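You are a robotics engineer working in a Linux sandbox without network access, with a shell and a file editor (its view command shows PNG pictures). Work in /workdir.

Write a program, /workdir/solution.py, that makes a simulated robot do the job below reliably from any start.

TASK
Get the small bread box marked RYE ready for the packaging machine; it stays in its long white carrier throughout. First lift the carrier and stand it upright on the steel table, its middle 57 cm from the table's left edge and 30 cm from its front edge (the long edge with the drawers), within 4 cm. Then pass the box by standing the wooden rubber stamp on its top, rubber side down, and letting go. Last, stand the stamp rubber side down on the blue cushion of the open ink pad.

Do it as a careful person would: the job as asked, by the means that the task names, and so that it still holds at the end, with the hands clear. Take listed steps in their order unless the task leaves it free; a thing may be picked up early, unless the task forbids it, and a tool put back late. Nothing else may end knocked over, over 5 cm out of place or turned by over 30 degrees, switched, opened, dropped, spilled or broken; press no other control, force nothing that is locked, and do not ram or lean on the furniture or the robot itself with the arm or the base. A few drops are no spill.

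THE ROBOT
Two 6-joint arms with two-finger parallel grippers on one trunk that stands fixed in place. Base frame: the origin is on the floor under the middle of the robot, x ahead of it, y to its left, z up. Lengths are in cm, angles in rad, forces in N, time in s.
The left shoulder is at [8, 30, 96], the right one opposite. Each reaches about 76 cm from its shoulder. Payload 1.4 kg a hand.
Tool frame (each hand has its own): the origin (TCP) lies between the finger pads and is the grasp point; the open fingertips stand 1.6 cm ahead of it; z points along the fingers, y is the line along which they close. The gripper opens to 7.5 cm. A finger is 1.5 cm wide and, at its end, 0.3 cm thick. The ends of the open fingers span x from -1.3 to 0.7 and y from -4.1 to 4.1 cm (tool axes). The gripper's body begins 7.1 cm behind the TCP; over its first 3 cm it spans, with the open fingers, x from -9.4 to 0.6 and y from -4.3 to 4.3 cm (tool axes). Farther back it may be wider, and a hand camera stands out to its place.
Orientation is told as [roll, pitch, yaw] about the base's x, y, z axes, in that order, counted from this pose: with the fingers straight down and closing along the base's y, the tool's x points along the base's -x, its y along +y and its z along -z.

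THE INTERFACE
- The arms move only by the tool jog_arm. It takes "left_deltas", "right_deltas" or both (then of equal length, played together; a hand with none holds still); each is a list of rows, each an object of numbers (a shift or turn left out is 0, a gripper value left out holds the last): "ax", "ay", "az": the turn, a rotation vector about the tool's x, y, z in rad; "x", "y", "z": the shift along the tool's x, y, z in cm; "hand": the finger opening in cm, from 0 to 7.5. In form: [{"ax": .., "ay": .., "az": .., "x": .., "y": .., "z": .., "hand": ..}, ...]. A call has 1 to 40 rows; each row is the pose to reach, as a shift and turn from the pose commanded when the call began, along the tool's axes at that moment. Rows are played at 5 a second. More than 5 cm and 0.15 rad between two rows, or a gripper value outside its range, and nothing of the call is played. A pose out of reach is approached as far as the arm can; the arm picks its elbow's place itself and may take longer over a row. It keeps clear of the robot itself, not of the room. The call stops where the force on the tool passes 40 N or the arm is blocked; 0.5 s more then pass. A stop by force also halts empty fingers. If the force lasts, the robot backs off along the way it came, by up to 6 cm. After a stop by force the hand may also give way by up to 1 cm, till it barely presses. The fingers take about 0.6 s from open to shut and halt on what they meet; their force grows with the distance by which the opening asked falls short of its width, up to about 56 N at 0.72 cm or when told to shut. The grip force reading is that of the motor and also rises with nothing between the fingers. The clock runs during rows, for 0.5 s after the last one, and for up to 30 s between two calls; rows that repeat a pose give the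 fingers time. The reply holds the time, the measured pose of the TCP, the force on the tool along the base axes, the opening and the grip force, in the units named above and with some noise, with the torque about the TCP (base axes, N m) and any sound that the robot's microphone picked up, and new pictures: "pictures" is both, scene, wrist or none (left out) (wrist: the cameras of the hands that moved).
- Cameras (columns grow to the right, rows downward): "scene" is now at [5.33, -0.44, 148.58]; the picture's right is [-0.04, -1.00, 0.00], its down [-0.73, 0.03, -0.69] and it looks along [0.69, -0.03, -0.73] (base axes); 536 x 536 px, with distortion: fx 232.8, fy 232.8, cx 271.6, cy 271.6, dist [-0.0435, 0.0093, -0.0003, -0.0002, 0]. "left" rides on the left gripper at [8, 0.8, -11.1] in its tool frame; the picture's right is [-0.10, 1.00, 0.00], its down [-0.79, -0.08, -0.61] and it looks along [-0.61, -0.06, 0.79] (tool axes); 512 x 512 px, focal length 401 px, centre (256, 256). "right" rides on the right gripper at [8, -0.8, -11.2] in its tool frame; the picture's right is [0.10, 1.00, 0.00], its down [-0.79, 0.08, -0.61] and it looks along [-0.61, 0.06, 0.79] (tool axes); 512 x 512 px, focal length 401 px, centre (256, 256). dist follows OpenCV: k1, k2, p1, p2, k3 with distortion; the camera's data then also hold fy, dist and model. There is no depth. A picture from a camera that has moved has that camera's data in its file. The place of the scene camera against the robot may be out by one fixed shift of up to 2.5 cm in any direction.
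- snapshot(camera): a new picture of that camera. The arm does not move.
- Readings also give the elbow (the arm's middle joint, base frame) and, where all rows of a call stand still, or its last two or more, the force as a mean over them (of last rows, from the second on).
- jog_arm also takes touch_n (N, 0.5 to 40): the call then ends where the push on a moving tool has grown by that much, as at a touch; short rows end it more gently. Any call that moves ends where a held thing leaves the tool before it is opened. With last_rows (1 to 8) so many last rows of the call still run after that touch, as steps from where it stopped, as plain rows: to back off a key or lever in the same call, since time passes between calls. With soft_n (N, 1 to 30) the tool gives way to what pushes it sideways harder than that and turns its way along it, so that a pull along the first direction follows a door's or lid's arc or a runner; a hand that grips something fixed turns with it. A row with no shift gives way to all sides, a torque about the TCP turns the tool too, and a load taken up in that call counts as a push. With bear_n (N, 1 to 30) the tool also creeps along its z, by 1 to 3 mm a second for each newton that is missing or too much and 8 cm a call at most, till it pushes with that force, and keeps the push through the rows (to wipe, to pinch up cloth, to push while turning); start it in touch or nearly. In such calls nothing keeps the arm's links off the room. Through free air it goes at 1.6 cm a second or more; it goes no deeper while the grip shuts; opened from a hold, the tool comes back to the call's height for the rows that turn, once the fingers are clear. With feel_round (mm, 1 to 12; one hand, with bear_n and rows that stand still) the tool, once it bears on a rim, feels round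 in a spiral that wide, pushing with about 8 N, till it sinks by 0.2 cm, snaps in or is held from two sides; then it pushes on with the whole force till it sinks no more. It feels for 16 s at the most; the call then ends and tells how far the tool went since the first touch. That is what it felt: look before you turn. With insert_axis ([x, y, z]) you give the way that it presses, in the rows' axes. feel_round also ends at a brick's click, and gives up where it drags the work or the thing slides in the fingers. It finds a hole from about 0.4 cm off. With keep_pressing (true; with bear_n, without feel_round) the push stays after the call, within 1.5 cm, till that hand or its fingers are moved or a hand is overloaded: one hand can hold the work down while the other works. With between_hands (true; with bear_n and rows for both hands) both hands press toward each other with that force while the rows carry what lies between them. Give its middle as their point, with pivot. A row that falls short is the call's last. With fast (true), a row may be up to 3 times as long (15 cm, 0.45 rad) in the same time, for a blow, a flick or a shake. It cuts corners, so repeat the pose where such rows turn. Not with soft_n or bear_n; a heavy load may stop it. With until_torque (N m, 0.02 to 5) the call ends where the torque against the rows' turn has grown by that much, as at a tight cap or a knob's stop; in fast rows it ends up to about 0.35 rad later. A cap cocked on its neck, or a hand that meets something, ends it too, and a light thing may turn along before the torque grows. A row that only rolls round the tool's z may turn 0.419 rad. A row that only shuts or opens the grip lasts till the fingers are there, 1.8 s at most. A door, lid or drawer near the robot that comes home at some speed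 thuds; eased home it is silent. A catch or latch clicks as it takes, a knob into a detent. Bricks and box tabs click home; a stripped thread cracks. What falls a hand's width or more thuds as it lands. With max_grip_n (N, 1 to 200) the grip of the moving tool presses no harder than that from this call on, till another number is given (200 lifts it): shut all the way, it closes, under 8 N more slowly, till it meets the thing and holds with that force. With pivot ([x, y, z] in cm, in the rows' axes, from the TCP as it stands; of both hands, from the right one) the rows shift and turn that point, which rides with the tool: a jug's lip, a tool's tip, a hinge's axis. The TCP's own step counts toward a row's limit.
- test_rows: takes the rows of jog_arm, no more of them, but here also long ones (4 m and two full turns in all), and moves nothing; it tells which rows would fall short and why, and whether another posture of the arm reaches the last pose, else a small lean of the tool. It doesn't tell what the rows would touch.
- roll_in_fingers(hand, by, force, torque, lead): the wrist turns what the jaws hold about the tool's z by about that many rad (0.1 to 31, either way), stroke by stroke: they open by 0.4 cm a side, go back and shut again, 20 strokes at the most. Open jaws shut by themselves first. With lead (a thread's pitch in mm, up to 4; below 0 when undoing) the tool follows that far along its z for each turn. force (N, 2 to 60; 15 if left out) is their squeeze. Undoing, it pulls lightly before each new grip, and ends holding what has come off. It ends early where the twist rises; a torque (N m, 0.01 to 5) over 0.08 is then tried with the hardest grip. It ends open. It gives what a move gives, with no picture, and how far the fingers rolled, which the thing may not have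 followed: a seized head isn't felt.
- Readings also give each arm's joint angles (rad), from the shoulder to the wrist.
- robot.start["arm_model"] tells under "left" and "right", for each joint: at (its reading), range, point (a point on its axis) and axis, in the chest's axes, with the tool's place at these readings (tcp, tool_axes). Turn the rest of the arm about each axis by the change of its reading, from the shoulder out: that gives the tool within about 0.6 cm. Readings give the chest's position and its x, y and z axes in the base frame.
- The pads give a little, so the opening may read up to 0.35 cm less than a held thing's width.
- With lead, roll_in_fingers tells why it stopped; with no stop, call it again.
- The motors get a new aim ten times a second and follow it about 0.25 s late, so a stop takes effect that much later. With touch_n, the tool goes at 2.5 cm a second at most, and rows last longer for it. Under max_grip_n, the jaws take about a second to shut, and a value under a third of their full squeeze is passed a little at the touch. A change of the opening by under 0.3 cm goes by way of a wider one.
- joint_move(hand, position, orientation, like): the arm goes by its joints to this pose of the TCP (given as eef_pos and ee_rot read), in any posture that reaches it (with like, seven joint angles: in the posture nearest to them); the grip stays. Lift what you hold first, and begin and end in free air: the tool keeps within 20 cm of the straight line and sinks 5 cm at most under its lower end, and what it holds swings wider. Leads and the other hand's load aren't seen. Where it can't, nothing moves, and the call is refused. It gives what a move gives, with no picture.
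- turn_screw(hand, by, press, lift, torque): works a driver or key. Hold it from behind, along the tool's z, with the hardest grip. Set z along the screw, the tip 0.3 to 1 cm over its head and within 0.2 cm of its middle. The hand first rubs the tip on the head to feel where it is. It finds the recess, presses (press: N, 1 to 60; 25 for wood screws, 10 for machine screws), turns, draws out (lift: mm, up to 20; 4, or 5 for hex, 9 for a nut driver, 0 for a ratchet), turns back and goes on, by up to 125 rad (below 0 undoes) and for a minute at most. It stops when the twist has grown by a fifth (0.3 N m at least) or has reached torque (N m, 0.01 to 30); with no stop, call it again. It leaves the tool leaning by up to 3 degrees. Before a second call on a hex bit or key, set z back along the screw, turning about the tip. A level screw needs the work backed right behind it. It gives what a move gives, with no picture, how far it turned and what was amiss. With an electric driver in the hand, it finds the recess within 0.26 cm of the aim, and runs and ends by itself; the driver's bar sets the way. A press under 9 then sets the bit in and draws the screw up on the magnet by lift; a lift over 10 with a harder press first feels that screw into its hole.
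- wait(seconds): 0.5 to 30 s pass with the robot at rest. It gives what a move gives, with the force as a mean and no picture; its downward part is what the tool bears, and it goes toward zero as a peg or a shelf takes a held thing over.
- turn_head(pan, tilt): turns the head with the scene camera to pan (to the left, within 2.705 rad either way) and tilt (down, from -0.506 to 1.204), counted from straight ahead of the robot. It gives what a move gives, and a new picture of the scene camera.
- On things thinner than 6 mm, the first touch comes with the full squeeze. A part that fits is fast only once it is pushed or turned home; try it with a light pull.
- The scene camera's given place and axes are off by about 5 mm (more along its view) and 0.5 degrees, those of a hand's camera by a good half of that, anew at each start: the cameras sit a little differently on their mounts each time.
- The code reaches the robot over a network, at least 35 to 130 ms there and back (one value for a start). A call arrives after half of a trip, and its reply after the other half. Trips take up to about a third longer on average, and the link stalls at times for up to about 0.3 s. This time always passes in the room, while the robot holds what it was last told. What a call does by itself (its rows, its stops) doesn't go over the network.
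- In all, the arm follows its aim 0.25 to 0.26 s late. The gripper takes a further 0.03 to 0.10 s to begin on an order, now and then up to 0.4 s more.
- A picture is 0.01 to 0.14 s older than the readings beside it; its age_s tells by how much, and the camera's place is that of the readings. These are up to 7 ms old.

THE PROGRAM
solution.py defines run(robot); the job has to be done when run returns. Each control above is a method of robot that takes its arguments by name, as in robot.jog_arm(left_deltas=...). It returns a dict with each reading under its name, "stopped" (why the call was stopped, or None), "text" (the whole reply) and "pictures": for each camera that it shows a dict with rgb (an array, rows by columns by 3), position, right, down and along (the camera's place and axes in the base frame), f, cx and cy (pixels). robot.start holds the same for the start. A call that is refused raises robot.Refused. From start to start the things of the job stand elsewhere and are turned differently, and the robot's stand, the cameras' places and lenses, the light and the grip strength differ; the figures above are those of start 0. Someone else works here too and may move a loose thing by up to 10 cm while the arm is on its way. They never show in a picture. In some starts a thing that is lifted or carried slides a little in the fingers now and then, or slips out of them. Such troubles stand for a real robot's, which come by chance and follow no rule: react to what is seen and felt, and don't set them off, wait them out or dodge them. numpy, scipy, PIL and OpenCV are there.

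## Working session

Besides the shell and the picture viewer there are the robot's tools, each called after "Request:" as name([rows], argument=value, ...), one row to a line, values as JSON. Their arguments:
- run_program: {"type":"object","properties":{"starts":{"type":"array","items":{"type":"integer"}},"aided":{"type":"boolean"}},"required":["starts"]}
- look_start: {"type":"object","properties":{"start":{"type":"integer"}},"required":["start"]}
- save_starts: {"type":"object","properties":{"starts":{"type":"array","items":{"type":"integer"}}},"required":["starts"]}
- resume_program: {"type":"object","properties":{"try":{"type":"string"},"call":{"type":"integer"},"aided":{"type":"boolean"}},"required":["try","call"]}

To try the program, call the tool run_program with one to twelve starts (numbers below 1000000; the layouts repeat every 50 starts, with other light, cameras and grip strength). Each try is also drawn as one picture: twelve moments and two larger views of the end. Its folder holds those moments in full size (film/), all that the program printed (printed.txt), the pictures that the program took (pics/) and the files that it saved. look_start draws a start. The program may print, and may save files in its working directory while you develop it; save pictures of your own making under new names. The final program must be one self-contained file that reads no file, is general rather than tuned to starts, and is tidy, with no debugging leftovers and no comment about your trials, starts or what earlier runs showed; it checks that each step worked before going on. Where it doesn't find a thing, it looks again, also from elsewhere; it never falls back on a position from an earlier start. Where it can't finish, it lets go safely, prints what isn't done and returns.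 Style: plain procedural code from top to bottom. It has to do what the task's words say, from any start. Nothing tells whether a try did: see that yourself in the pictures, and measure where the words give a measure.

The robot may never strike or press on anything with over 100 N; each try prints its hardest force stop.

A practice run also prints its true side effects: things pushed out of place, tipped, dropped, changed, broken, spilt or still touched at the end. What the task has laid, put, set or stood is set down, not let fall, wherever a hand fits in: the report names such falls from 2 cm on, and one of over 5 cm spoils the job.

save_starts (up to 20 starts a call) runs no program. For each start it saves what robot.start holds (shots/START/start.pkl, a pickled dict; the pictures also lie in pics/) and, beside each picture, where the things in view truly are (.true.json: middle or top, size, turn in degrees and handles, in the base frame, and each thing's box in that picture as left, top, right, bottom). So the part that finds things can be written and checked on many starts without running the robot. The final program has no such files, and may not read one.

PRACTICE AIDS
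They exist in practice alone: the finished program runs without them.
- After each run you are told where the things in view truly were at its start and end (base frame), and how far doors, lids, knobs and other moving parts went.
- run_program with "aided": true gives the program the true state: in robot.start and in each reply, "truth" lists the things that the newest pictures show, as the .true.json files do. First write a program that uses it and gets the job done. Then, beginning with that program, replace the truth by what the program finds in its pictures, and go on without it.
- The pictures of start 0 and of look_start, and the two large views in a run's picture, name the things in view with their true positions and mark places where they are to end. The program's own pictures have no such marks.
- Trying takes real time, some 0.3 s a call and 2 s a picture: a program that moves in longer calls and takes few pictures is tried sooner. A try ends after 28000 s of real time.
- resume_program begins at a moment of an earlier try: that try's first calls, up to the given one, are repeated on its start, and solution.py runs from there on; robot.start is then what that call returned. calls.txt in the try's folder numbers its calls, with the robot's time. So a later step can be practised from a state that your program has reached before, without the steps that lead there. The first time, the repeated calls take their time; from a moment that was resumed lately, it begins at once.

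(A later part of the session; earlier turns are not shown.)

```bash
cd /workdir; for s in 139950 507605 160460 779967; do echo == $s; cut -c1-150 runs/049_start$s/calls.txt | awk '{printf "%s | ", substr($0,1,60)} NR%3==0{print ""}' | head -70; done
```

```text
== 139950
1 1.8 s jog_arm | 2 5.0 s jog_arm | 3 7.3 s jog_arm | 
4 8.1 s joint_move | 5 8.8 s joint_move | 6 10.1 s turn_head | 
7 24.6 s jog_arm | 8 24.6 s snapshot | 9 25.7 s snapshot | 
10 26.1 s snapshot | 11 30.0 s jog_arm | 12 31.2 s jog_arm | 
13 33.0 s jog_arm | 14 34.8 s jog_arm | 15 34.9 s snapshot | 
16 35.1 s snapshot | 17 37.0 s jog_arm | 18 37.0 s snapshot | 
19 37.2 s snapshot | 20 38.7 s jog_arm | 21 38.8 s snapshot | 
22 39.6 s jog_arm | 23 41.2 s jog_arm | 24 42.4 s jog_arm | 
25 44.2 s jog_arm | 26 46.8 s jog_arm | 27 50.3 s jog_arm | 
28 51.1 s joint_move | 29 51.9 s joint_move | 30 52.9 s turn_head | 
31 61.9 s jog_arm | 32 62.0 s snapshot | 33 63.3 s snapshot | 
34 63.6 s snapshot | 35 67.1 s jog_arm | 36 68.4 s jog_arm | 
37 70.2 s jog_arm | 38 72.0 s jog_arm | 39 72.1 s snapshot | 
40 72.2 s snapshot | 41 74.2 s jog_arm | 42 74.2 s snapshot | 
43 74.4 s snapshot | 44 75.9 s jog_arm | 45 75.9 s snapshot | 
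46 76.9 s jog_arm | 47 78.5 s jog_arm | 48 80.0 s jog_arm | 
49 81.8 s jog_arm | 50 84.4 s jog_arm | 51 87.8 s jog_arm | 
52 88.6 s joint_move | 53 89.4 s joint_move | 54 90.5 s turn_head | 
55 99.7 s jog_arm | 56 99.8 s snapshot | 57 101.0 s snapshot | 
58 101.2 s snapshot | 59 104.7 s jog_arm | 60 105.9 s jog_arm | 
61 107.7 s jog_arm | 62 109.7 s jog_arm | 63 109.8 s snapshot | 
64 110.0 s snapshot | 65 111.8 s jog_arm | 66 111.9 s snapshot | 
67 112.1 s snapshot | 68 113.6 s jog_arm | 69 113.7 s snapshot | 
70 113.8 s snapshot | 71 115.3 s jog_arm | 72 115.4 s snapshot | 
73 115.5 s snapshot | 74 117.0 s jog_arm | 75 117.1 s snapshot | 
76 117.2 s snapshot | 77 118.9 s jog_arm | 78 119.0 s snapshot | 
79 119.1 s snapshot | 80 121.2 s jog_arm | 81 121.3 s snapshot | 
82 121.4 s snapshot | 83 123.7 s jog_arm | 84 124.9 s jog_arm | 
85 127.6 s jog_arm | 86 131.6 s jog_arm | 87 135.8 s jog_arm | 
88 136.9 s turn_head | 89 147.1 s jog_arm | 90 147.2 s snapshot | 
91 150.2 s jog_arm | 92 150.2 s snapshot | 93 153.9 s jog_arm | 
94 154.0 s snapshot | 95 157.6 s jog_arm | 96 157.7 s snapshot | 
97 159.4 s jog_arm | 98 160.7 s jog_arm | 99 161.9 s jog_arm | 
100 163.1 s jog_arm | 101 163.2 s snapshot | 102 164.9 s jog_arm | 
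103 165.0 s snapshot | 104 168.3 s jog_arm | 105 169.9 s jog_arm | 
106 169.9 s snapshot | 107 177.1 s jog_arm | 108 177.1 s snapshot | 
109 177.7 s snapshot | 110 179.8 s jog_arm | 111 181.2 s jog_arm | 
112 182.6 s jog_arm | 113 184.2 s jog_arm | 114 185.4 s jog_arm | 
115 187.2 s jog_arm | 116 189.2 s jog_arm | 117 190.6 s jog_arm | 
118 190.7 s snapshot | 119 195.7 s jog_arm | 120 196.8 s turn_head | 
121 206.8 s jog_arm | 122 206.9 s snapshot | 123 211.2 s jog_arm | 
124 211.3 s snapshot | 125 214.8 s jog_arm | 126 214.9 s snapshot | 
127 218.0 s jog_arm | 128 219.6 s jog_arm | 129 219.7 s snapshot | 
130 225.3 s jog_arm | 131 225.3 s snapshot | 132 227.3 s jog_arm | 
133 228.7 s jog_arm | 134 230.1 s jog_arm | 135 231.5 s jog_arm | 
136 232.7 s jog_arm | 137 234.7 s jog_arm | 138 236.3 s jog_arm | 
139 237.9 s jog_arm | 140 238.0 s snapshot | 141 244.8 s jog_arm | 
142 248.0 s jog_arm | 143 248.1 s snapshot | 144 253.1 s jog_arm | 
145 253.2 s snapshot | 146 256.7 s jog_arm | 147 256.8 s snapshot | 
148 259.7 s jog_arm | 149 259.8 s snapshot | 150 263.2 s jog_arm | 
151 264.9 s jog_arm | 152 264.9 s snapshot | 153 269.7 s jog_arm | 
154 269.8 s snapshot | 155 270.4 s snapshot | 156 271.9 s jog_arm | 
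157 273.3 s jog_arm | 158 274.7 s jog_arm | 159 276.1 s jog_arm | 
160 277.5 s jog_arm | 161 278.9 s jog_arm | 162 281.1 s jog_arm | 
163 282.9 s jog_arm | 164 284.3 s jog_arm | 165 284.4 s snapshot | 
166 289.9 s jog_arm | 167 290.9 s turn_head | == 507605
1 1.9 s jog_arm | 2 5.2 s jog_arm | 3 7.5 s jog_arm | 
4 8.3 s joint_move | 5 9.2 s joint_move | 6 10.5 s turn_head | 
7 24.4 s jog_arm | 8 24.6 s snapshot | 9 26.0 s snapshot | 
10 26.5 s snapshot | 11 30.3 s jog_arm | 12 31.6 s jog_arm | 
13 33.4 s jog_arm | 14 35.5 s jog_arm | 15 35.6 s snapshot | 
16 35.9 s snapshot | 17 37.8 s jog_arm | 18 38.1 s snapshot | 
19 38.4 s snapshot | 20 40.0 s jog_arm | 21 40.1 s snapshot | 
22 40.3 s snapshot | 23 41.9 s jog_arm | 24 42.0 s snapshot | 
25 43.0 s jog_arm | 26 44.6 s jog_arm | 27 46.1 s jog_arm | 
28 48.1 s jog_arm | 29 50.9 s jog_arm | 30 54.6 s jog_arm | 
31 55.5 s joint_move | 32 56.3 s joint_move | 33 57.5 s turn_head | 
34 67.0 s jog_arm | 35 67.1 s snapshot | 36 68.4 s snapshot | 
37 68.8 s snapshot | 38 72.7 s jog_arm | 39 74.6 s jog_arm | 
40 76.6 s jog_arm | 41 76.8 s snapshot | 42 77.0 s snapshot | 
43 78.9 s jog_arm | 44 79.1 s snapshot | 45 79.3 s snapshot | 
46 80.9 s jog_arm | 47 81.0 s snapshot | 48 81.2 s snapshot | 
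49 83.0 s jog_arm | 50 83.1 s snapshot | 51 83.3 s snapshot | 
52 85.1 s jog_arm | 53 85.2 s snapshot | 54 85.4 s snapshot | 
55 87.6 s jog_arm | 56 87.8 s snapshot | 57 88.0 s snapshot | 
58 90.6 s jog_arm | 59 91.8 s jog_arm | 60 94.1 s jog_arm | 
61 97.8 s jog_arm | 62 102.1 s jog_arm | 63 103.2 s turn_head | 
64 113.8 s jog_arm | 65 114.0 s snapshot | 66 117.9 s jog_arm | 
67 118.0 s snapshot | 68 121.8 s jog_arm | 69 121.9 s snapshot | 
70 125.1 s jog_arm | 71 125.2 s snapshot | 72 128.3 s jog_arm | 
73 129.9 s jog_arm | 74 130.1 s snapshot | 75 137.9 s jog_arm | 
76 138.1 s snapshot | 77 138.8 s snapshot | 78 141.0 s jog_arm | 
79 142.5 s jog_arm | 80 143.9 s jog_arm | 81 145.4 s jog_arm | 
82 146.7 s jog_arm | 83 148.5 s jog_arm | 84 150.4 s jog_arm | 
85 152.1 s jog_arm | 86 152.2 s snapshot | 87 158.1 s jog_arm | 
88 159.2 s turn_head | 89 169.6 s jog_arm | 90 169.8 s snapshot | 
91 174.2 s jog_arm | 92 174.3 s snapshot | 93 178.1 s jog_arm | 
94 179.3 s jog_arm | 95 180.6 s jog_arm | 96 180.8 s snapshot | 
97 183.8 s jog_arm | 98 185.4 s jog_arm | 99 185.6 s snapshot | 
100 191.1 s jog_arm | 101 191.3 s snapshot | 102 193.1 s jog_arm | 
103 194.5 s jog_arm | 104 196.0 s jog_arm | 105 197.5 s jog_arm | 
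106 198.8 s jog_arm | 107 200.6 s jog_arm | 108 202.3 s jog_arm | 
109 204.0 s jog_arm | 110 204.1 s snapshot | 111 210.1 s jog_arm | 
112 213.9 s jog_arm | 113 214.1 s snapshot | 114 219.4 s jog_arm | 
115 219.6 s snapshot | 116 223.1 s jog_arm | 117 223.3 s snapshot | 
118 226.4 s jog_arm | 119 226.5 s snapshot | 120 229.5 s jog_arm | 
121 231.2 s jog_arm | 122 231.3 s snapshot | 123 236.1 s jog_arm | 
124 236.2 s snapshot | 125 236.9 s snapshot | 126 238.4 s jog_arm | 
127 239.9 s jog_arm | 128 241.4 s jog_arm | 129 242.9 s jog_arm | 
130 244.3 s jog_arm | 131 245.8 s jog_arm | 132 247.7 s jog_arm | 
133 249.7 s jog_arm | 134 251.2 s jog_arm | 135 251.3 s snapshot | 
136 257.2 s jog_arm | 137 258.4 s turn_head | == 160460
1 1.8 s jog_arm | 2 5.1 s jog_arm | 3 7.5 s jog_arm | 
4 8.3 s joint_move | 5 9.2 s joint_move | 6 10.4 s turn_head | 
7 23.8 s jog_arm | 8 23.9 s snapshot | 9 25.3 s snapshot | 
10 25.8 s snapshot | 11 28.9 s jog_arm | 12 30.2 s jog_arm | 
13 31.5 s jog_arm | 14 33.3 s jog_arm | 15 35.2 s jog_arm | 
16 35.3 s snapshot | 17 35.5 s snapshot | 18 37.5 s jog_arm | 
19 37.6 s snapshot | 20 37.8 s snapshot | 21 39.3 s jog_arm | 
22 39.5 s snapshot | 23 39.7 s snapshot | 24 41.2 s jog_arm | 
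25 41.3 s snapshot | 26 41.5 s snapshot | 27 43.0 s jog_arm | 
28 43.2 s snapshot | 29 43.4 s snapshot | 30 44.9 s jog_arm | 
31 45.0 s snapshot | 32 45.2 s snapshot | 33 46.8 s jog_arm | 
34 47.1 s snapshot | 35 47.3 s snapshot | 36 49.0 s jog_arm | 
37 49.2 s snapshot | 38 49.4 s snapshot | 39 51.9 s jog_arm | 
40 53.2 s jog_arm | 41 55.4 s jog_arm | 42 58.3 s jog_arm | 
43 61.8 s jog_arm | 44 62.9 s turn_head | 45 72.3 s jog_arm | 
46 72.4 s snapshot | 47 73.7 s snapshot | 48 74.0 s snapshot | 
49 77.1 s jog_arm | 50 78.4 s jog_arm | 51 80.2 s jog_arm | 
52 82.3 s jog_arm | 53 82.5 s snapshot | 54 82.7 s snapshot | 
55 84.6 s jog_arm | 56 84.8 s snapshot | 57 85.0 s snapshot | 
58 86.3 s jog_arm | 59 86.5 s snapshot | 60 86.7 s snapshot | 
61 89.0 s jog_arm | 62 90.4 s jog_arm | 63 92.7 s jog_arm | 
64 95.6 s jog_arm | 65 99.1 s jog_arm | 66 100.2 s turn_head | 
67 110.7 s jog_arm | 68 110.8 s snapshot | 69 114.0 s jog_arm | 
70 114.1 s snapshot | 71 118.4 s jog_arm | 72 118.5 s snapshot | 
73 122.2 s jog_arm | 74 122.3 s snapshot | 75 125.5 s jog_arm | 
76 127.1 s jog_arm | 77 127.2 s snapshot | 78 135.0 s jog_arm | 
79 135.2 s snapshot | 80 135.9 s snapshot | 81 138.4 s jog_arm | 
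82 139.9 s jog_arm | 83 141.3 s jog_arm | 84 142.6 s jog_arm | 
85 144.8 s jog_arm | 86 146.7 s jog_arm | 87 148.5 s jog_arm | 
88 148.7 s snapshot | 89 155.8 s jog_arm | 90 157.0 s turn_head | 
91 166.9 s jog_arm | 92 167.0 s snapshot | 93 170.4 s jog_arm | 
94 170.5 s snapshot | 95 173.8 s jog_arm | 96 175.1 s jog_arm | 
97 175.2 s snapshot | 98 178.3 s jog_arm | 99 180.2 s jog_arm | 
100 180.3 s snapshot | 101 186.1 s jog_arm | 102 186.3 s snapshot | 
103 188.1 s jog_arm | 104 189.6 s jog_arm | 105 191.0 s jog_arm | 
106 192.5 s jog_arm | 107 193.7 s jog_arm | 108 195.6 s jog_arm | 
109 197.2 s jog_arm | 110 198.7 s jog_arm | 111 198.8 s snapshot | 
112 205.4 s jog_arm | 113 208.7 s jog_arm | 114 208.8 s snapshot | 
115 214.3 s jog_arm | 116 214.5 s snapshot | 117 217.8 s jog_arm | 
118 218.0 s snapshot | 119 221.1 s jog_arm | 120 222.4 s jog_arm | 
121 223.6 s jog_arm | 122 223.8 s snapshot | 123 226.9 s jog_arm | 
124 228.6 s jog_arm | 125 228.7 s snapshot | 126 233.9 s jog_arm | 
127 234.0 s snapshot | 128 234.6 s snapshot | 129 236.1 s jog_arm | 
130 237.6 s jog_arm | 131 239.0 s jog_arm | 132 240.5 s jog_arm | 
133 242.1 s jog_arm | 134 243.4 s jog_arm | 135 245.3 s jog_arm | 
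136 246.9 s jog_arm | 137 248.4 s jog_arm | 138 248.5 s snapshot | 
139 254.0 s jog_arm | 140 255.2 s turn_head | == 779967
1 1.8 s jog_arm | 2 5.0 s jog_arm | 3 7.2 s jog_arm | 
4 8.0 s joint_move | 5 8.8 s joint_move | 6 9.9 s turn_head | 
7 23.6 s jog_arm | 8 23.6 s snapshot | 9 24.8 s snapshot | 
10 25.2 s snapshot | 11 28.7 s jog_arm | 12 29.9 s jog_arm | 
13 31.7 s jog_arm | 14 33.7 s jog_arm | 15 33.8 s snapshot | 
16 33.9 s snapshot | 17 35.8 s jog_arm | 18 35.9 s snapshot | 
19 36.0 s snapshot | 20 37.4 s jog_arm | 21 37.5 s snapshot | 
22 37.6 s snapshot | 23 39.1 s jog_arm | 24 39.2 s snapshot | 
25 39.3 s snapshot | 26 40.8 s jog_arm | 27 40.8 s snapshot | 
28 41.0 s snapshot | 29 42.6 s jog_arm | 30 42.7 s snapshot | 
31 42.8 s snapshot | 32 44.7 s jog_arm | 33 44.8 s snapshot | 
34 44.9 s snapshot | 35 47.2 s jog_arm | 36 48.5 s jog_arm | 
37 50.6 s jog_arm | 38 53.6 s jog_arm | 39 57.5 s jog_arm | 
40 58.5 s turn_head | 41 67.6 s jog_arm | 42 67.6 s snapshot | 
43 71.0 s jog_arm | 44 71.1 s snapshot | 45 74.3 s jog_arm | 
46 74.4 s snapshot | 47 77.5 s jog_arm | 48 79.0 s jog_arm | 
49 79.1 s snapshot | 50 81.4 s jog_arm | 51 81.5 s snapshot | 
52 83.3 s jog_arm | 53 84.7 s jog_arm | 54 86.1 s jog_arm | 
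55 87.5 s jog_arm | 56 88.9 s jog_arm | 57 90.2 s jog_arm | 
58 92.0 s jog_arm | 59 93.6 s jog_arm | 60 95.0 s jog_arm | 
61 95.0 s snapshot | 62 100.8 s jog_arm | 63 104.1 s jog_arm | 
64 104.1 s snapshot | 65 107.7 s jog_arm | 66 107.7 s snapshot | 
67 111.8 s jog_arm | 68 111.8 s snapshot | 69 115.3 s jog_arm | 
70 115.3 s snapshot | 71 118.7 s jog_arm | 72 120.2 s jog_arm | 
73 120.3 s snapshot | 74 128.1 s jog_arm | 75 128.1 s snapshot | 
76 128.7 s snapshot | 77 130.8 s jog_arm | 78 132.2 s jog_arm | 
79 133.6 s jog_arm | 80 135.0 s jog_arm | 81 136.6 s jog_arm | 
82 138.0 s jog_arm | 83 139.9 s jog_arm | 84 141.9 s jog_arm | 
85 143.9 s jog_arm | 86 144.0 s snapshot | 87 150.9 s jog_arm | 
88 151.9 s turn_head | 89 163.3 s jog_arm | 90 163.4 s snapshot | 
91 169.1 s jog_arm | 92 169.1 s snapshot | 93 172.5 s jog_arm | 
94 172.6 s snapshot | 95 174.3 s jog_arm | 96 174.4 s snapshot | 
97 177.5 s jog_arm | 98 179.1 s jog_arm | 99 179.2 s snapshot | 
100 185.1 s jog_arm | 101 185.1 s snapshot | 102 186.8 s jog_arm | 
103 188.2 s jog_arm | 104 189.5 s jog_arm | 105 190.9 s jog_arm | 
106 192.3 s jog_arm | 107 193.7 s jog_arm | 108 195.5 s jog_arm | 
109 197.0 s jog_arm | 110 198.8 s jog_arm | 111 198.9 s snapshot | 
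112 205.1 s jog_arm | 113 208.3 s jog_arm | 114 208.4 s snapshot | 
115 213.8 s jog_arm | 116 213.8 s snapshot | 117 217.3 s jog_arm | 
118 217.3 s snapshot | 119 220.2 s jog_arm | 120 221.3 s jog_arm | 
121 221.4 s snapshot | 122 224.6 s jog_arm | 123 226.1 s jog_arm | 
124 226.2 s snapshot | 125 230.9 s jog_arm | 126 231.0 s snapshot | 
127 231.6 s snapshot | 128 233.2 s jog_arm | 129 234.6 s jog_arm | 
130 236.0 s jog_arm | 131 237.4 s jog_arm | 132 238.8 s jog_arm | 
133 239.9 s jog_arm | 134 241.9 s jog_arm | 135 243.5 s jog_arm | 
136 244.9 s jog_arm | 137 244.9 s snapshot | 138 250.5 s jog_arm | 
139 251.6 s turn_head | 
```

```bash
cd /workdir; grep -n "^def " solution.py; sed -n '/^def run/,$p' solution.py
```

```text
69:def turn(yaw):
73:def spin(vector):
77:def from_readings(angles):
81:def attitude(dip, heading):
86:def bearing(vector):
90:def yaw_of(pose):
94:def wrap(angle, period=180.0):
98:def unit(vector):
102:def between(start, end, share):
107:def shifted(pose, shift):
111:def heading_of(pose):
115:def backed_off(pose, back, up):
119:def dip_of(pose):
123:def drawn_back(pose, distance):
129:def gap(one, other):
134:def placed(frame, pose):
138:def relative(frame, pose):
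142:def tilt_of(pose):
146:def toward_arm(hand, point):
151:def arm_shape(hand, pose):
167:def spare_reach(hand, pose):
172:def in_reach(hand, pose, spare=0.15):
184:def strain(hand, pose):
192:def against_sag(hand, pose, load):
205:def prepared(shot):
225:def project(view, points):
236:def sight_lines(view, pixels):
242:def in_picture(view, pixels, border=2):
246:def sample(image, pixels):
254:def ramp(values, low, high):
258:def wood_map(view):
265:def nudged(pose, change):
269:def settle_pose(pose, misfit, prior, spread):
279:def edge_points(start, end, inside, eye, spacing=0.3):
287:def outline_pixels(view, pose, outline):
294:def edge_support(edges, pixels, normals):
300:def fit_outline(view, outline_of, colour, pose, spread, ranges=(12, 8, 5, 3, 2)):
328:def outline_scores(view, colour, outline, positions, axes, margin):
337:def best_apart(positions, scores, count, distance):
346:def grid(centre, heading, *spans):
354:def fingers_outline(eye):
359:def camera_error(view, tool):
371:def rectangle_outline(half):
377:def search_level(view, colour, outline_of, places, yaws, count, apart=4.0):
389:def table_corner(view):
402:def table_places(table, height, step):
407:def box_silhouette(middle, half, eye, rounding=0.0, spacing=0.3):
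419:def loose_boxes(view, table):
429:def cushion_from_afar(view, table):
442:def cushion_close(view, guess, reach, stamp=None):
474:def dark_spots(view, radius):
482:def bolt_pixels(view, pose):
486:def carrier_from_afar(view, table, height_spread=0.01):
521:def bolt_heads(view):
540:def carrier_close(view, guess):
570:def bolt_level(view, expected):
585:def knob_of(stamp):
589:def lying(stamp):
593:def handle_outline(eye):
606:def block_outline(eye):
618:def behind_block(points, eye, margin):
624:def behind_handle(points, eye, margin):
630:def stamp_outline(eye):
635:def standing_stamp_close(view, guess, reach):
653:def stamp_about(view, guess, reach, twists, spread):
672:def stamp_again(view, last):
678:def stamp_close(view, guess, reach):
689:def stamp_anyhow(view, ground):
700:def resting_outline(rest):
708:def stamp_from_afar(view, table, boxes):
734:def obstacles(with_stamp=True):
754:def lift_needed(pose, points, blocks, margin):
764:def hop(hand, start, goal, points, blocks, margin=3.0):
777:def measured(hand):
782:def opening(hand):
786:def paced(paths, step, caution):
808:def follow(paths, step=3.0, width=None, hold=0, caution=9.0, **options):
826:def send(goals, **options):
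830:def settle(goals, within):
844:def lower_onto(hand, goal):
856:def travel(goals):
863:def set_jaws(hands, width, **options):
867:def let_go(hands):
874:def park(hands=HANDS):
898:def look(camera):
909:def correct_head(shift):
916:def levelled(hand, pose):
922:def first_unsearched(poses):
927:def note_things(view):
945:def survey(*needed):
964:def carrier_goal():
968:def off_goal():
972:def wall_grip(hand, dip):
980:def plan_carry():
1001:def carrier_by_hands():
1018:def pinch_walls(seen, grips):
1032:def within_reach(frame, grips):
1042:def wall_level(hand, grip):
1051:def lift_and_stand(end, grips):
1102:def release_walls():
1108:def place_carrier():
1128:def on_knob(knob, axes):
1132:def stance_cost(hand, pose, blocks):
1146:def stance_costs(hand, foot, blocks):
1157:def missed_cost(hand, dip):
1162:def free_spots():
1170:def plan_righting(blocks):
1195:def plan_stamp(blocks, passed):
1248:def plan_move(passed):
1260:def sight_target(hand, kind, foot, axes):
1281:def sight_stamp(hand, axes):
1308:def grip_knob(hand, stamp, axes):
1338:def holding_stamp(hand):
1342:def stamp_in_tool(hand, held):
1348:def carry_stamp(hand, held, goal, margin):
1358:def target_shift(kind):
1374:def put_stamp(hand, held, foot, axes, kind, yaw):
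1401:def rests_on_cushion(stamp, cushion, eye):
1410:def check_stamp(hand, stamp, kind, height, offset):
1431:def front_of_lid():
1436:def move_stamp(hand, kind, foot, pick_axes, put_axes):
1458:def find_stamp():
1468:def bring_stamp(kind):
1492:def do_job(undone):
1510:def set_down_and_let_go():
1520:def run(robot):
def run(robot):
    scene.clear()
    state.update(robot=robot, reading=robot.start, head_shift=np.zeros(3), reads_high=dict.fromkeys(HANDS, 0.0),
                 camera_errors={}, adrift=set(HANDS), blocked=False, missed=[], searched=[])
    state["aim"] = {hand: measured(hand) for hand in HANDS}
    undone = list(STEPS)
    try:
        do_job(undone)
    except (robot.Refused, ValueError, LookupError, cv2.error) as error:
        print("The job was broken off:", repr(error))
    set_down_and_let_go()
    park()
    print("Not done: " + "; ".join(undone) if undone else "Done.")
```

```bash
cd /workdir; sed -n 1001,1127p solution.py; for s in 139950 507605 160460; do echo == $s; ls runs/049_start$s; ls runs/049_start$s/pics | grep png | tr '\n' ' '; echo; done
```

```text
def carrier_by_hands():
    """Bring both hands before the carrier and measure it against each. None if it isn't found."""
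    for back, height in ((14.0, 15.0), (17.0, 15.5), (15.0, 17.0)):
        carrier = scene["carrier"]
        travel({hand: placed(carrier, (np.array([-back, y, height]), attitude(43, 0)))
                for hand, y in zip(HANDS, (13.0, -12.5))})
        scene.update(zip(("carrier", "lid"), carrier_from_afar(look("scene"), scene["table"]) or ()))
        if gap(carrier, scene["carrier"]) < 2:
            seen = {hand: carrier_close(look(hand), scene["carrier"]) for hand in HANDS}
            if all(seen.values()) and gap(*seen.values()) < 7:
                seen = {hand: (levelled(hand, pose)[0], pose[1]) for hand, pose in seen.items()}
                state["reads_high"] = {hand: pose[0][2] - TABLE_Z for hand, pose in seen.items()}
                correct_head((scene["carrier"][0] - between(*seen.values(), 0.5)[0]) * [1, 1, 0])
                return seen
    return None


def pinch_walls(seen, grips):
    """Take hold of both end walls of the carrier as each hand has seen it."""
    above = {}
    for hand, grip in grips.items():
        level = seen[hand][0], turn(yaw_of(seen[hand]))
        above[hand] = placed(level, shifted(grip, 3.0 * UP))[0], between(level, seen[hand], 0.8)[1] @ grip[1]
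    if not (follow({hand: [backed_off((pose[0], state["aim"][hand][1]), 12.0, 3.5), backed_off(pose, 4.0, 2.8), pose]
                    for hand, pose in above.items()}, step=2.5) and settle(above, 0.5)):
        return False
    send({hand: shifted(state["aim"][hand], -3.7 * UP) for hand in HANDS}, step=1.0)
    set_jaws(HANDS, 0.0, max_grip_n=200)
    return all(0.4 < opening(hand) < 1.3 for hand in HANDS)


def within_reach(frame, grips):
    """The frame, drawn toward the robot as far as the arms need in order to hold it."""
    nearer = toward_arm("left", frame[0])
    for short in np.arange(0, 12, 0.2):
        trial = shifted(frame, nearer * short)
        if all(spare_reach(hand, placed(trial, grip)) > 0.15 for hand, grip in grips.items()):
            break
    return trial


def wall_level(hand, grip):
    """How high the nearest bolt lies in the hand's picture, in cm: it sinks as the wall slides in the fingers."""
    if opening(hand) < 0.4:
        return None
    view, tool = look(hand), measured(hand)
    view.update(eye=placed(grip, relative(tool, (view["eye"], tool[1])))[0], axes=view["axes"] @ tool[1] @ grip[1].T)
    return bolt_level(view, BOLTS[0 if hand == "left" else 6])


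def lift_and_stand(end, grips):
    """Carry the pinched carrier low over the table and stand it down. False if it slid in a hand on the way.

    It pauses to watch the grips. A loaded arm that rests far behind its command counts as blocked, though;
    once that has happened, the carrier goes in one sweep.
    """
    start = scene["carrier"]
    held = {hand: relative(start, measured(hand)) for hand in HANDS}
    levels = {hand: wall_level(hand, grips[hand]) for hand in HANDS}
    trim, slid = dict.fromkeys(HANDS, 0.0), dict.fromkeys(HANDS, 0.0)

    def raised(frame, height):
        return within_reach(shifted(frame, height * UP), held)

    def holding(hand, frame):
        return shifted(placed(frame, held[hand]), slid[hand] * UP)

    def bearing_up(hand, frame):
        return shifted(against_sag(hand, holding(hand, frame), LOAD_PER_HAND), trim[hand] * UP)

    first = raised(start, np.interp(gap(start, end), (5, 14), (CARRY_HEIGHT, LIFT_HEIGHT)))
    last = raised(end, CARRY_HEIGHT)
    shares = np.linspace(0, 1, int(gap(first, last) / 4.5 + 1.6))
    way = [raised(start, 2.0)] + [between(first, last, share) for share in shares]
    while way and not state["blocked"]:
        frame = way.pop(0)
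        if not send({hand: bearing_up(hand, frame) for hand in HANDS}, step=2.4, caution=0):
            state["blocked"] = "blocked" in state["reading"]["text"]
            break
        for hand in HANDS:
            trim[hand] = np.clip(trim[hand] + 0.4 * (holding(hand, frame)[0] - measured(hand)[0])[2], -1.5, 2.0)
            level = wall_level(hand, grips[hand])
            if opening(hand) < 0.4:
                slid[hand] = CARRY_HEIGHT
            elif level is not None and levels[hand] is not None:  # either bolt of the pair may have been seen
                slid[hand] = max(wrap(levels[hand] - level - 1.4, BOLT_GAP) + 1.4, 0.0)
        if max(slid.values()) > 1.2:
            break
    else:
        frame = raised(end, -0.3)
        follow({hand: [bearing_up(hand, each) for each in way + [raised(end, 1.0)]] + [holding(hand, frame)]
                for hand in HANDS}, step=1.8, caution=0)
    scene["carrier"] = np.r_[frame[0][:2], TABLE_Z], frame[1]
    for _ in range(2):
        floors = {hand: TABLE_Z + held[hand][0][2] + slid[hand] for hand in HANDS if opening(hand) > 0.4}
        if any(measured(hand)[0][2] > floor + 0.5 for hand, floor in floors.items()):
            send({hand: (np.r_[measured(hand)[0][:2], floor - 0.5], measured(hand)[1])
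                  for hand, floor in floors.items()}, step=1.5, caution=0)
    return max(slid.values()) <= 1.2


def release_walls():
    let_go(HANDS)
    follow({hand: [backed_off(measured(hand), 2.0, 4.5), backed_off(measured(hand), 12.0, 7.0)] for hand in HANDS},
           step=2.0)


def place_carrier():
    """The first step. True once the carrier has been lifted and stands in its place."""
    lifted = False
    for attempt in range(10):
        seen = carrier_by_hands()
        end, grips = plan_carry()
        carried = False
        if seen:
            if pinch_walls(seen, grips):
                lifted, carried = True, lift_and_stand(end, grips)
            release_walls()
        if not survey("carrier"):
            return False
        if lifted and (carried or attempt > 4) and off_goal() < min(3.1 + 0.15 * attempt, 4.0):
            return True
    return False


# ---------------------------------------------------------------- planning the stamp's way

== 139950
calls.txt
film
film.png
pics
printed.txt
solution.py
000_left.png 000_right.png 000_scene.png 007_scene.png 010_scene.png 011_left.png 012_right.png 018_left.png 019_right.png 022_left.png 023_right.png 025_right.png 037_scene.png 040_scene.png 041_left.png 042_right.png 048_left.png 049_right.png 052_left.png 053_right.png 055_right.png 067_scene.png 070_scene.png 071_left.png 072_right.png 078_left.png 079_right.png 082_left.png 083_right.png 085_left.png 086_right.png 088_left.png 089_right.png 091_left.png 092_right.png 095_left.png 096_right.png 098_left.png 099_right.png 107_scene.png 110_right.png 112_right.png 114_right.png 117_right.png 122_right.png 124_right.png 128_right.png 130_right.png 132_scene.png 142_right.png 144_scene.png 146_right.png 149_right.png 151_right.png 154_right.png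 157_right.png 167_right.png 170_left.png 173_left.png 175_left.png 177_left.png 180_left.png 183_left.png 184_scene.png 194_left.png 197_scene.png 
== 507605
calls.txt
film
film.png
pics
printed.txt
solution.py
000_left.png 000_right.png 000_scene.png 007_scene.png 010_scene.png 011_left.png 012_right.png 019_left.png 020_right.png 022_left.png 023_right.png 025_left.png 026_right.png 029_right.png 040_scene.png 043_scene.png 044_left.png 045_right.png 050_left.png 051_right.png 054_left.png 055_right.png 057_left.png 058_right.png 060_left.png 061_right.png 064_left.png 065_right.png 067_left.png 068_right.png 076_scene.png 079_right.png 081_right.png 084_right.png 086_right.png 090_right.png 093_right.png 094_scene.png 104_right.png 107_scene.png 110_right.png 112_right.png 117_right.png 120_right.png 123_right.png 133_right.png 137_left.png 139_left.png 141_left.png 144_left.png 147_left.png 149_left.png 150_scene.png 161_left.png 163_scene.png 
== 160460
calls.txt
film
film.png
pics
printed.txt
solution.py
000_left.png 000_right.png 000_scene.png 007_scene.png 010_scene.png 011_left.png 012_right.png 020_left.png 021_right.png 023_left.png 024_right.png 026_left.png 027_right.png 030_left.png 031_right.png 033_left.png 034_right.png 036_left.png 037_right.png 040_left.png 041_right.png 043_left.png 044_right.png 052_scene.png 055_scene.png 056_left.png 057_right.png 063_left.png 064_right.png 067_left.png 068_right.png 070_left.png 071_right.png 079_scene.png 082_right.png 084_right.png 087_right.png 089_right.png 093_right.png 096_right.png 097_scene.png 106_right.png 109_scene.png 112_right.png 114_right.png 117_right.png 121_right.png 123_right.png 134_right.png 137_left.png 140_left.png 142_left.png 146_left.png 150_left.png 152_left.png 153_scene.png 164_left.png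 166_scene.png 
```

```bash
cd /workdir; sed -n 1338,1519p solution.py
```

```text
def holding_stamp(hand):
    return opening(hand) > 1.0


def stamp_in_tool(hand, held):
    """The held stamp's pose in the tool's frame, measured anew, since it may have slid."""
    stamp, quality = stamp_again(look(hand), placed(measured(hand), held))
    return relative(measured(hand), stamp) if quality > GOOD_FIT else held


def carry_stamp(hand, held, goal, margin):
    """Draw the held stamp back, take it over what is in the way, and bring it in toward the goal from the front."""
    points = np.vstack([HAND_POINTS, held[0] + rectangle_outline(BLOCK_HALF)(UP)[::3, :3] @ held[1].T])
    start, blocks = state["aim"][hand], obstacles(with_stamp=False)
    leave, enter = (backed_off(pose, 13.0 * (pose[0][2] > TABLE_Z + 15), 0.0) for pose in (start, goal))
    legs = [start, goal] if gap(start, goal) < 12 else [start, leave, enter, goal]
    path = [pose for ends in zip(legs, legs[1:]) for pose in hop(hand, *ends, points, blocks, margin)[:-1]]
    return follow({hand: path + [goal]}, step=2.5)


def target_shift(kind):
    """How far someone has moved the cushion or the lid, as far as the head can tell past the arm."""
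    if kind == "table":
        return np.zeros(3)
    view = look("scene")
    if kind == "cushion":
        seen = {"cushion": cushion_from_afar(view, scene["table"])}
    else:
        seen = dict(zip(("carrier", "lid"), carrier_from_afar(view, scene["table"]) or ()))
    if not (seen.get(kind) and 2.5 < gap(seen[kind], scene[kind]) < 13):
        return np.zeros(3)
    shift = seen[kind][0] - scene[kind][0]
    scene.update(seen)
    return shift


def put_stamp(hand, held, foot, axes, kind, yaw):
    """Carry the held stamp to a place and set it down, turned to a yaw if one is given. Gives its pose, or None."""
    def tool_pose():
        stamp = None, axes @ held[1]
        lean = np.cross(stamp[1][:, 2], UP) * (not lying(stamp))
        lean *= max(1 - 0.12 / max(np.linalg.norm(lean), 1e-6), 0)
        twist = 0.0 if yaw is None else np.clip(wrap(yaw - yaw_of(stamp)), -15, 15)
        turned = turn(twist) @ spin(lean) @ axes
        return foot - turned @ held[0], turned

    for margin in (2.5, 5.0, 7.0):
        arrived = carry_stamp(hand, held, shifted(tool_pose(), 3.2 * UP), margin)
        if not holding_stamp(hand):
            return None
        held = stamp_in_tool(hand, held)
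        if arrived:
            break
    if arrived:
        foot = foot + target_shift(kind)
        goal = tool_pose()
        send({hand: shifted(goal, 2.6 * UP)}, step=1.5)
    else:
        goal = np.r_[measured(hand)[0][:2], TABLE_Z + KNOB_Z], measured(hand)[1]
    lower_onto(hand, goal)
    return placed(measured(hand), held) if holding_stamp(hand) else None


def rests_on_cushion(stamp, cushion, eye):
    """Whether the whole rubber is on the cushion, by one picture of both."""
    height = (stamp[0] - cushion[0]) @ cushion[1][:, 2]
    sight = stamp[0] - eye
    foot, axes = relative(cushion, (stamp[0] - 0.6 * sight * height / (sight @ cushion[1][:, 2]), stamp[1]))
    overhang = np.abs(foot[:2]) + np.abs(axes[:2, :2]) @ RUBBER_HALF - CUSHION_HALF
    return abs(height) < 1.3 and overhang.max() < -0.3


def check_stamp(hand, stamp, kind, height, offset):
    """Draw back from the released stamp and note where it is. True if it stands upright on the target."""
    start = state["aim"][hand]
    send({hand: backed_off(start, 5.0, 1.0)}, step=2.0)
    for back, up, dip in ((8.0, 1.5, max(dip_of(start), 30)), (11.0, 5.5, 42)):
        send({hand: (backed_off(start, back, up)[0], attitude(dip, heading_of(start)))}, step=2.0)
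        view = look(hand)
        seen, quality = stamp_close(view, stamp, 2.5)
        if quality < GOOD_FIT or tilt_of(seen) > 18:
            continue
        scene["stamp"] = np.r_[(levelled(hand, seen)[0] - offset)[:2], height], turn(yaw_of(seen))
        if kind == "table":
            return True
        if kind == "lid":
            return np.abs(relative(scene["lid"], scene["stamp"])[0][:2]).max() < 4.0
        cushion = cushion_close(view, shifted(scene["cushion"], offset), 2.5, seen)
        if cushion and rests_on_cushion(seen, cushion, view["eye"]):
            return True
    return False


def front_of_lid():
    """Where a hand looks for the stamp on the lid, since the head can't tell its wood from the card."""
    return shifted(scene["lid"], 2.7 * toward_arm("right", scene["lid"][0]))


def move_stamp(hand, kind, foot, pick_axes, put_axes):
    """One pick and place. True if the stamp is then seen to stand where it should."""
    park([other for other in HANDS if other != hand])
    target = kind == "table" or sight_target(hand, kind, foot, put_axes)
    stamp = target and sight_stamp(hand, pick_axes)
    held = stamp and grip_knob(hand, stamp, pick_axes)
    if not held:
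        return False
    offset, yaw = (UP * state["reads_high"][hand], None) if kind == "table" else target
    del scene["stamp"]
    state.update(missed=[], searched=[])
    send({hand: shifted(state["aim"][hand], 3.0 * UP)}, step=1.5)
    stamp = holding_stamp(hand) and put_stamp(hand, stamp_in_tool(hand, held), foot + offset, put_axes, kind, yaw)
    let_go([hand])
    if stamp and not lying(stamp):
        return check_stamp(hand, stamp, kind, foot[2], offset)
    if gap(measured(hand), scene["lid"]) < BOX_HALF + 1:
        scene["stamp"] = front_of_lid()
    send({hand: backed_off(state["aim"][hand], 3.0, 7.0)}, step=2.0)
    return False


def find_stamp():
    """Enter the likeliest pose of the stamp into the scene: where the head sees it, or else on the lid or the pad."""
    if not survey("carrier", "stamp"):
        guess = first_unsearched(filter(None, (front_of_lid(), scene.get("cushion"))))
        if guess:
            scene["stamp"] = guess
            state["searched"].append(guess)
    return "stamp" in scene


def bring_stamp(kind):
    """Stand the stamp on the lid or on the cushion, by as many moves as that takes."""
    searched_before = False
    for _ in range(32):
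        if "stamp" not in scene and not find_stamp():
            if searched_before:
                return False
            searched_before, state["searched"] = True, []
            continue
        plan = plan_move(passed=kind == "cushion")
        if plan is None:
            state["searched"].append(scene.pop("stamp"))
        elif move_stamp(*plan):
            if plan[1] == kind:
                return True
        elif "stamp" in scene:
            known = scene["stamp"]
            survey("carrier", kind)
            scene["stamp"] = known
    return False


# ---------------------------------------------------------------- the job

def do_job(undone):
    """Take the steps in their order, striking each off the list once it is seen to be done."""
    send({hand: shifted(measured(hand), 9.0 * UP) for hand in HANDS})
    send({hand: (np.r_[measured(hand)[0][:2], 110.0], attitude(35, 0)) for hand in HANDS})
    if not (survey("carrier") and place_carrier()):
        return
    undone.remove(STEPS[0])
    if not bring_stamp("lid"):
        return
    undone.remove(STEPS[1])
    survey("carrier", "cushion")
    if not ("cushion" in scene and bring_stamp("cushion")):
        return
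    undone.remove(STEPS[2])
    if survey("carrier") and off_goal() > 4.2 and not place_carrier():
        undone.append(STEPS[0])


def set_down_and_let_go():
    """Lower whatever the hands hold till it is borne, and open them."""
    state["aim"] = {hand: measured(hand) for hand in HANDS}
    hands = [hand for hand in HANDS if opening(hand) < OPEN - 1]
    if hands:
        send({hand: shifted(measured(hand), -16.0 * UP) for hand in hands}, step=1.0, touch_n=10)
        let_go(hands)
        send({hand: backed_off(measured(hand), 6.0, 6.0) for hand in hands}, step=2.0)
```

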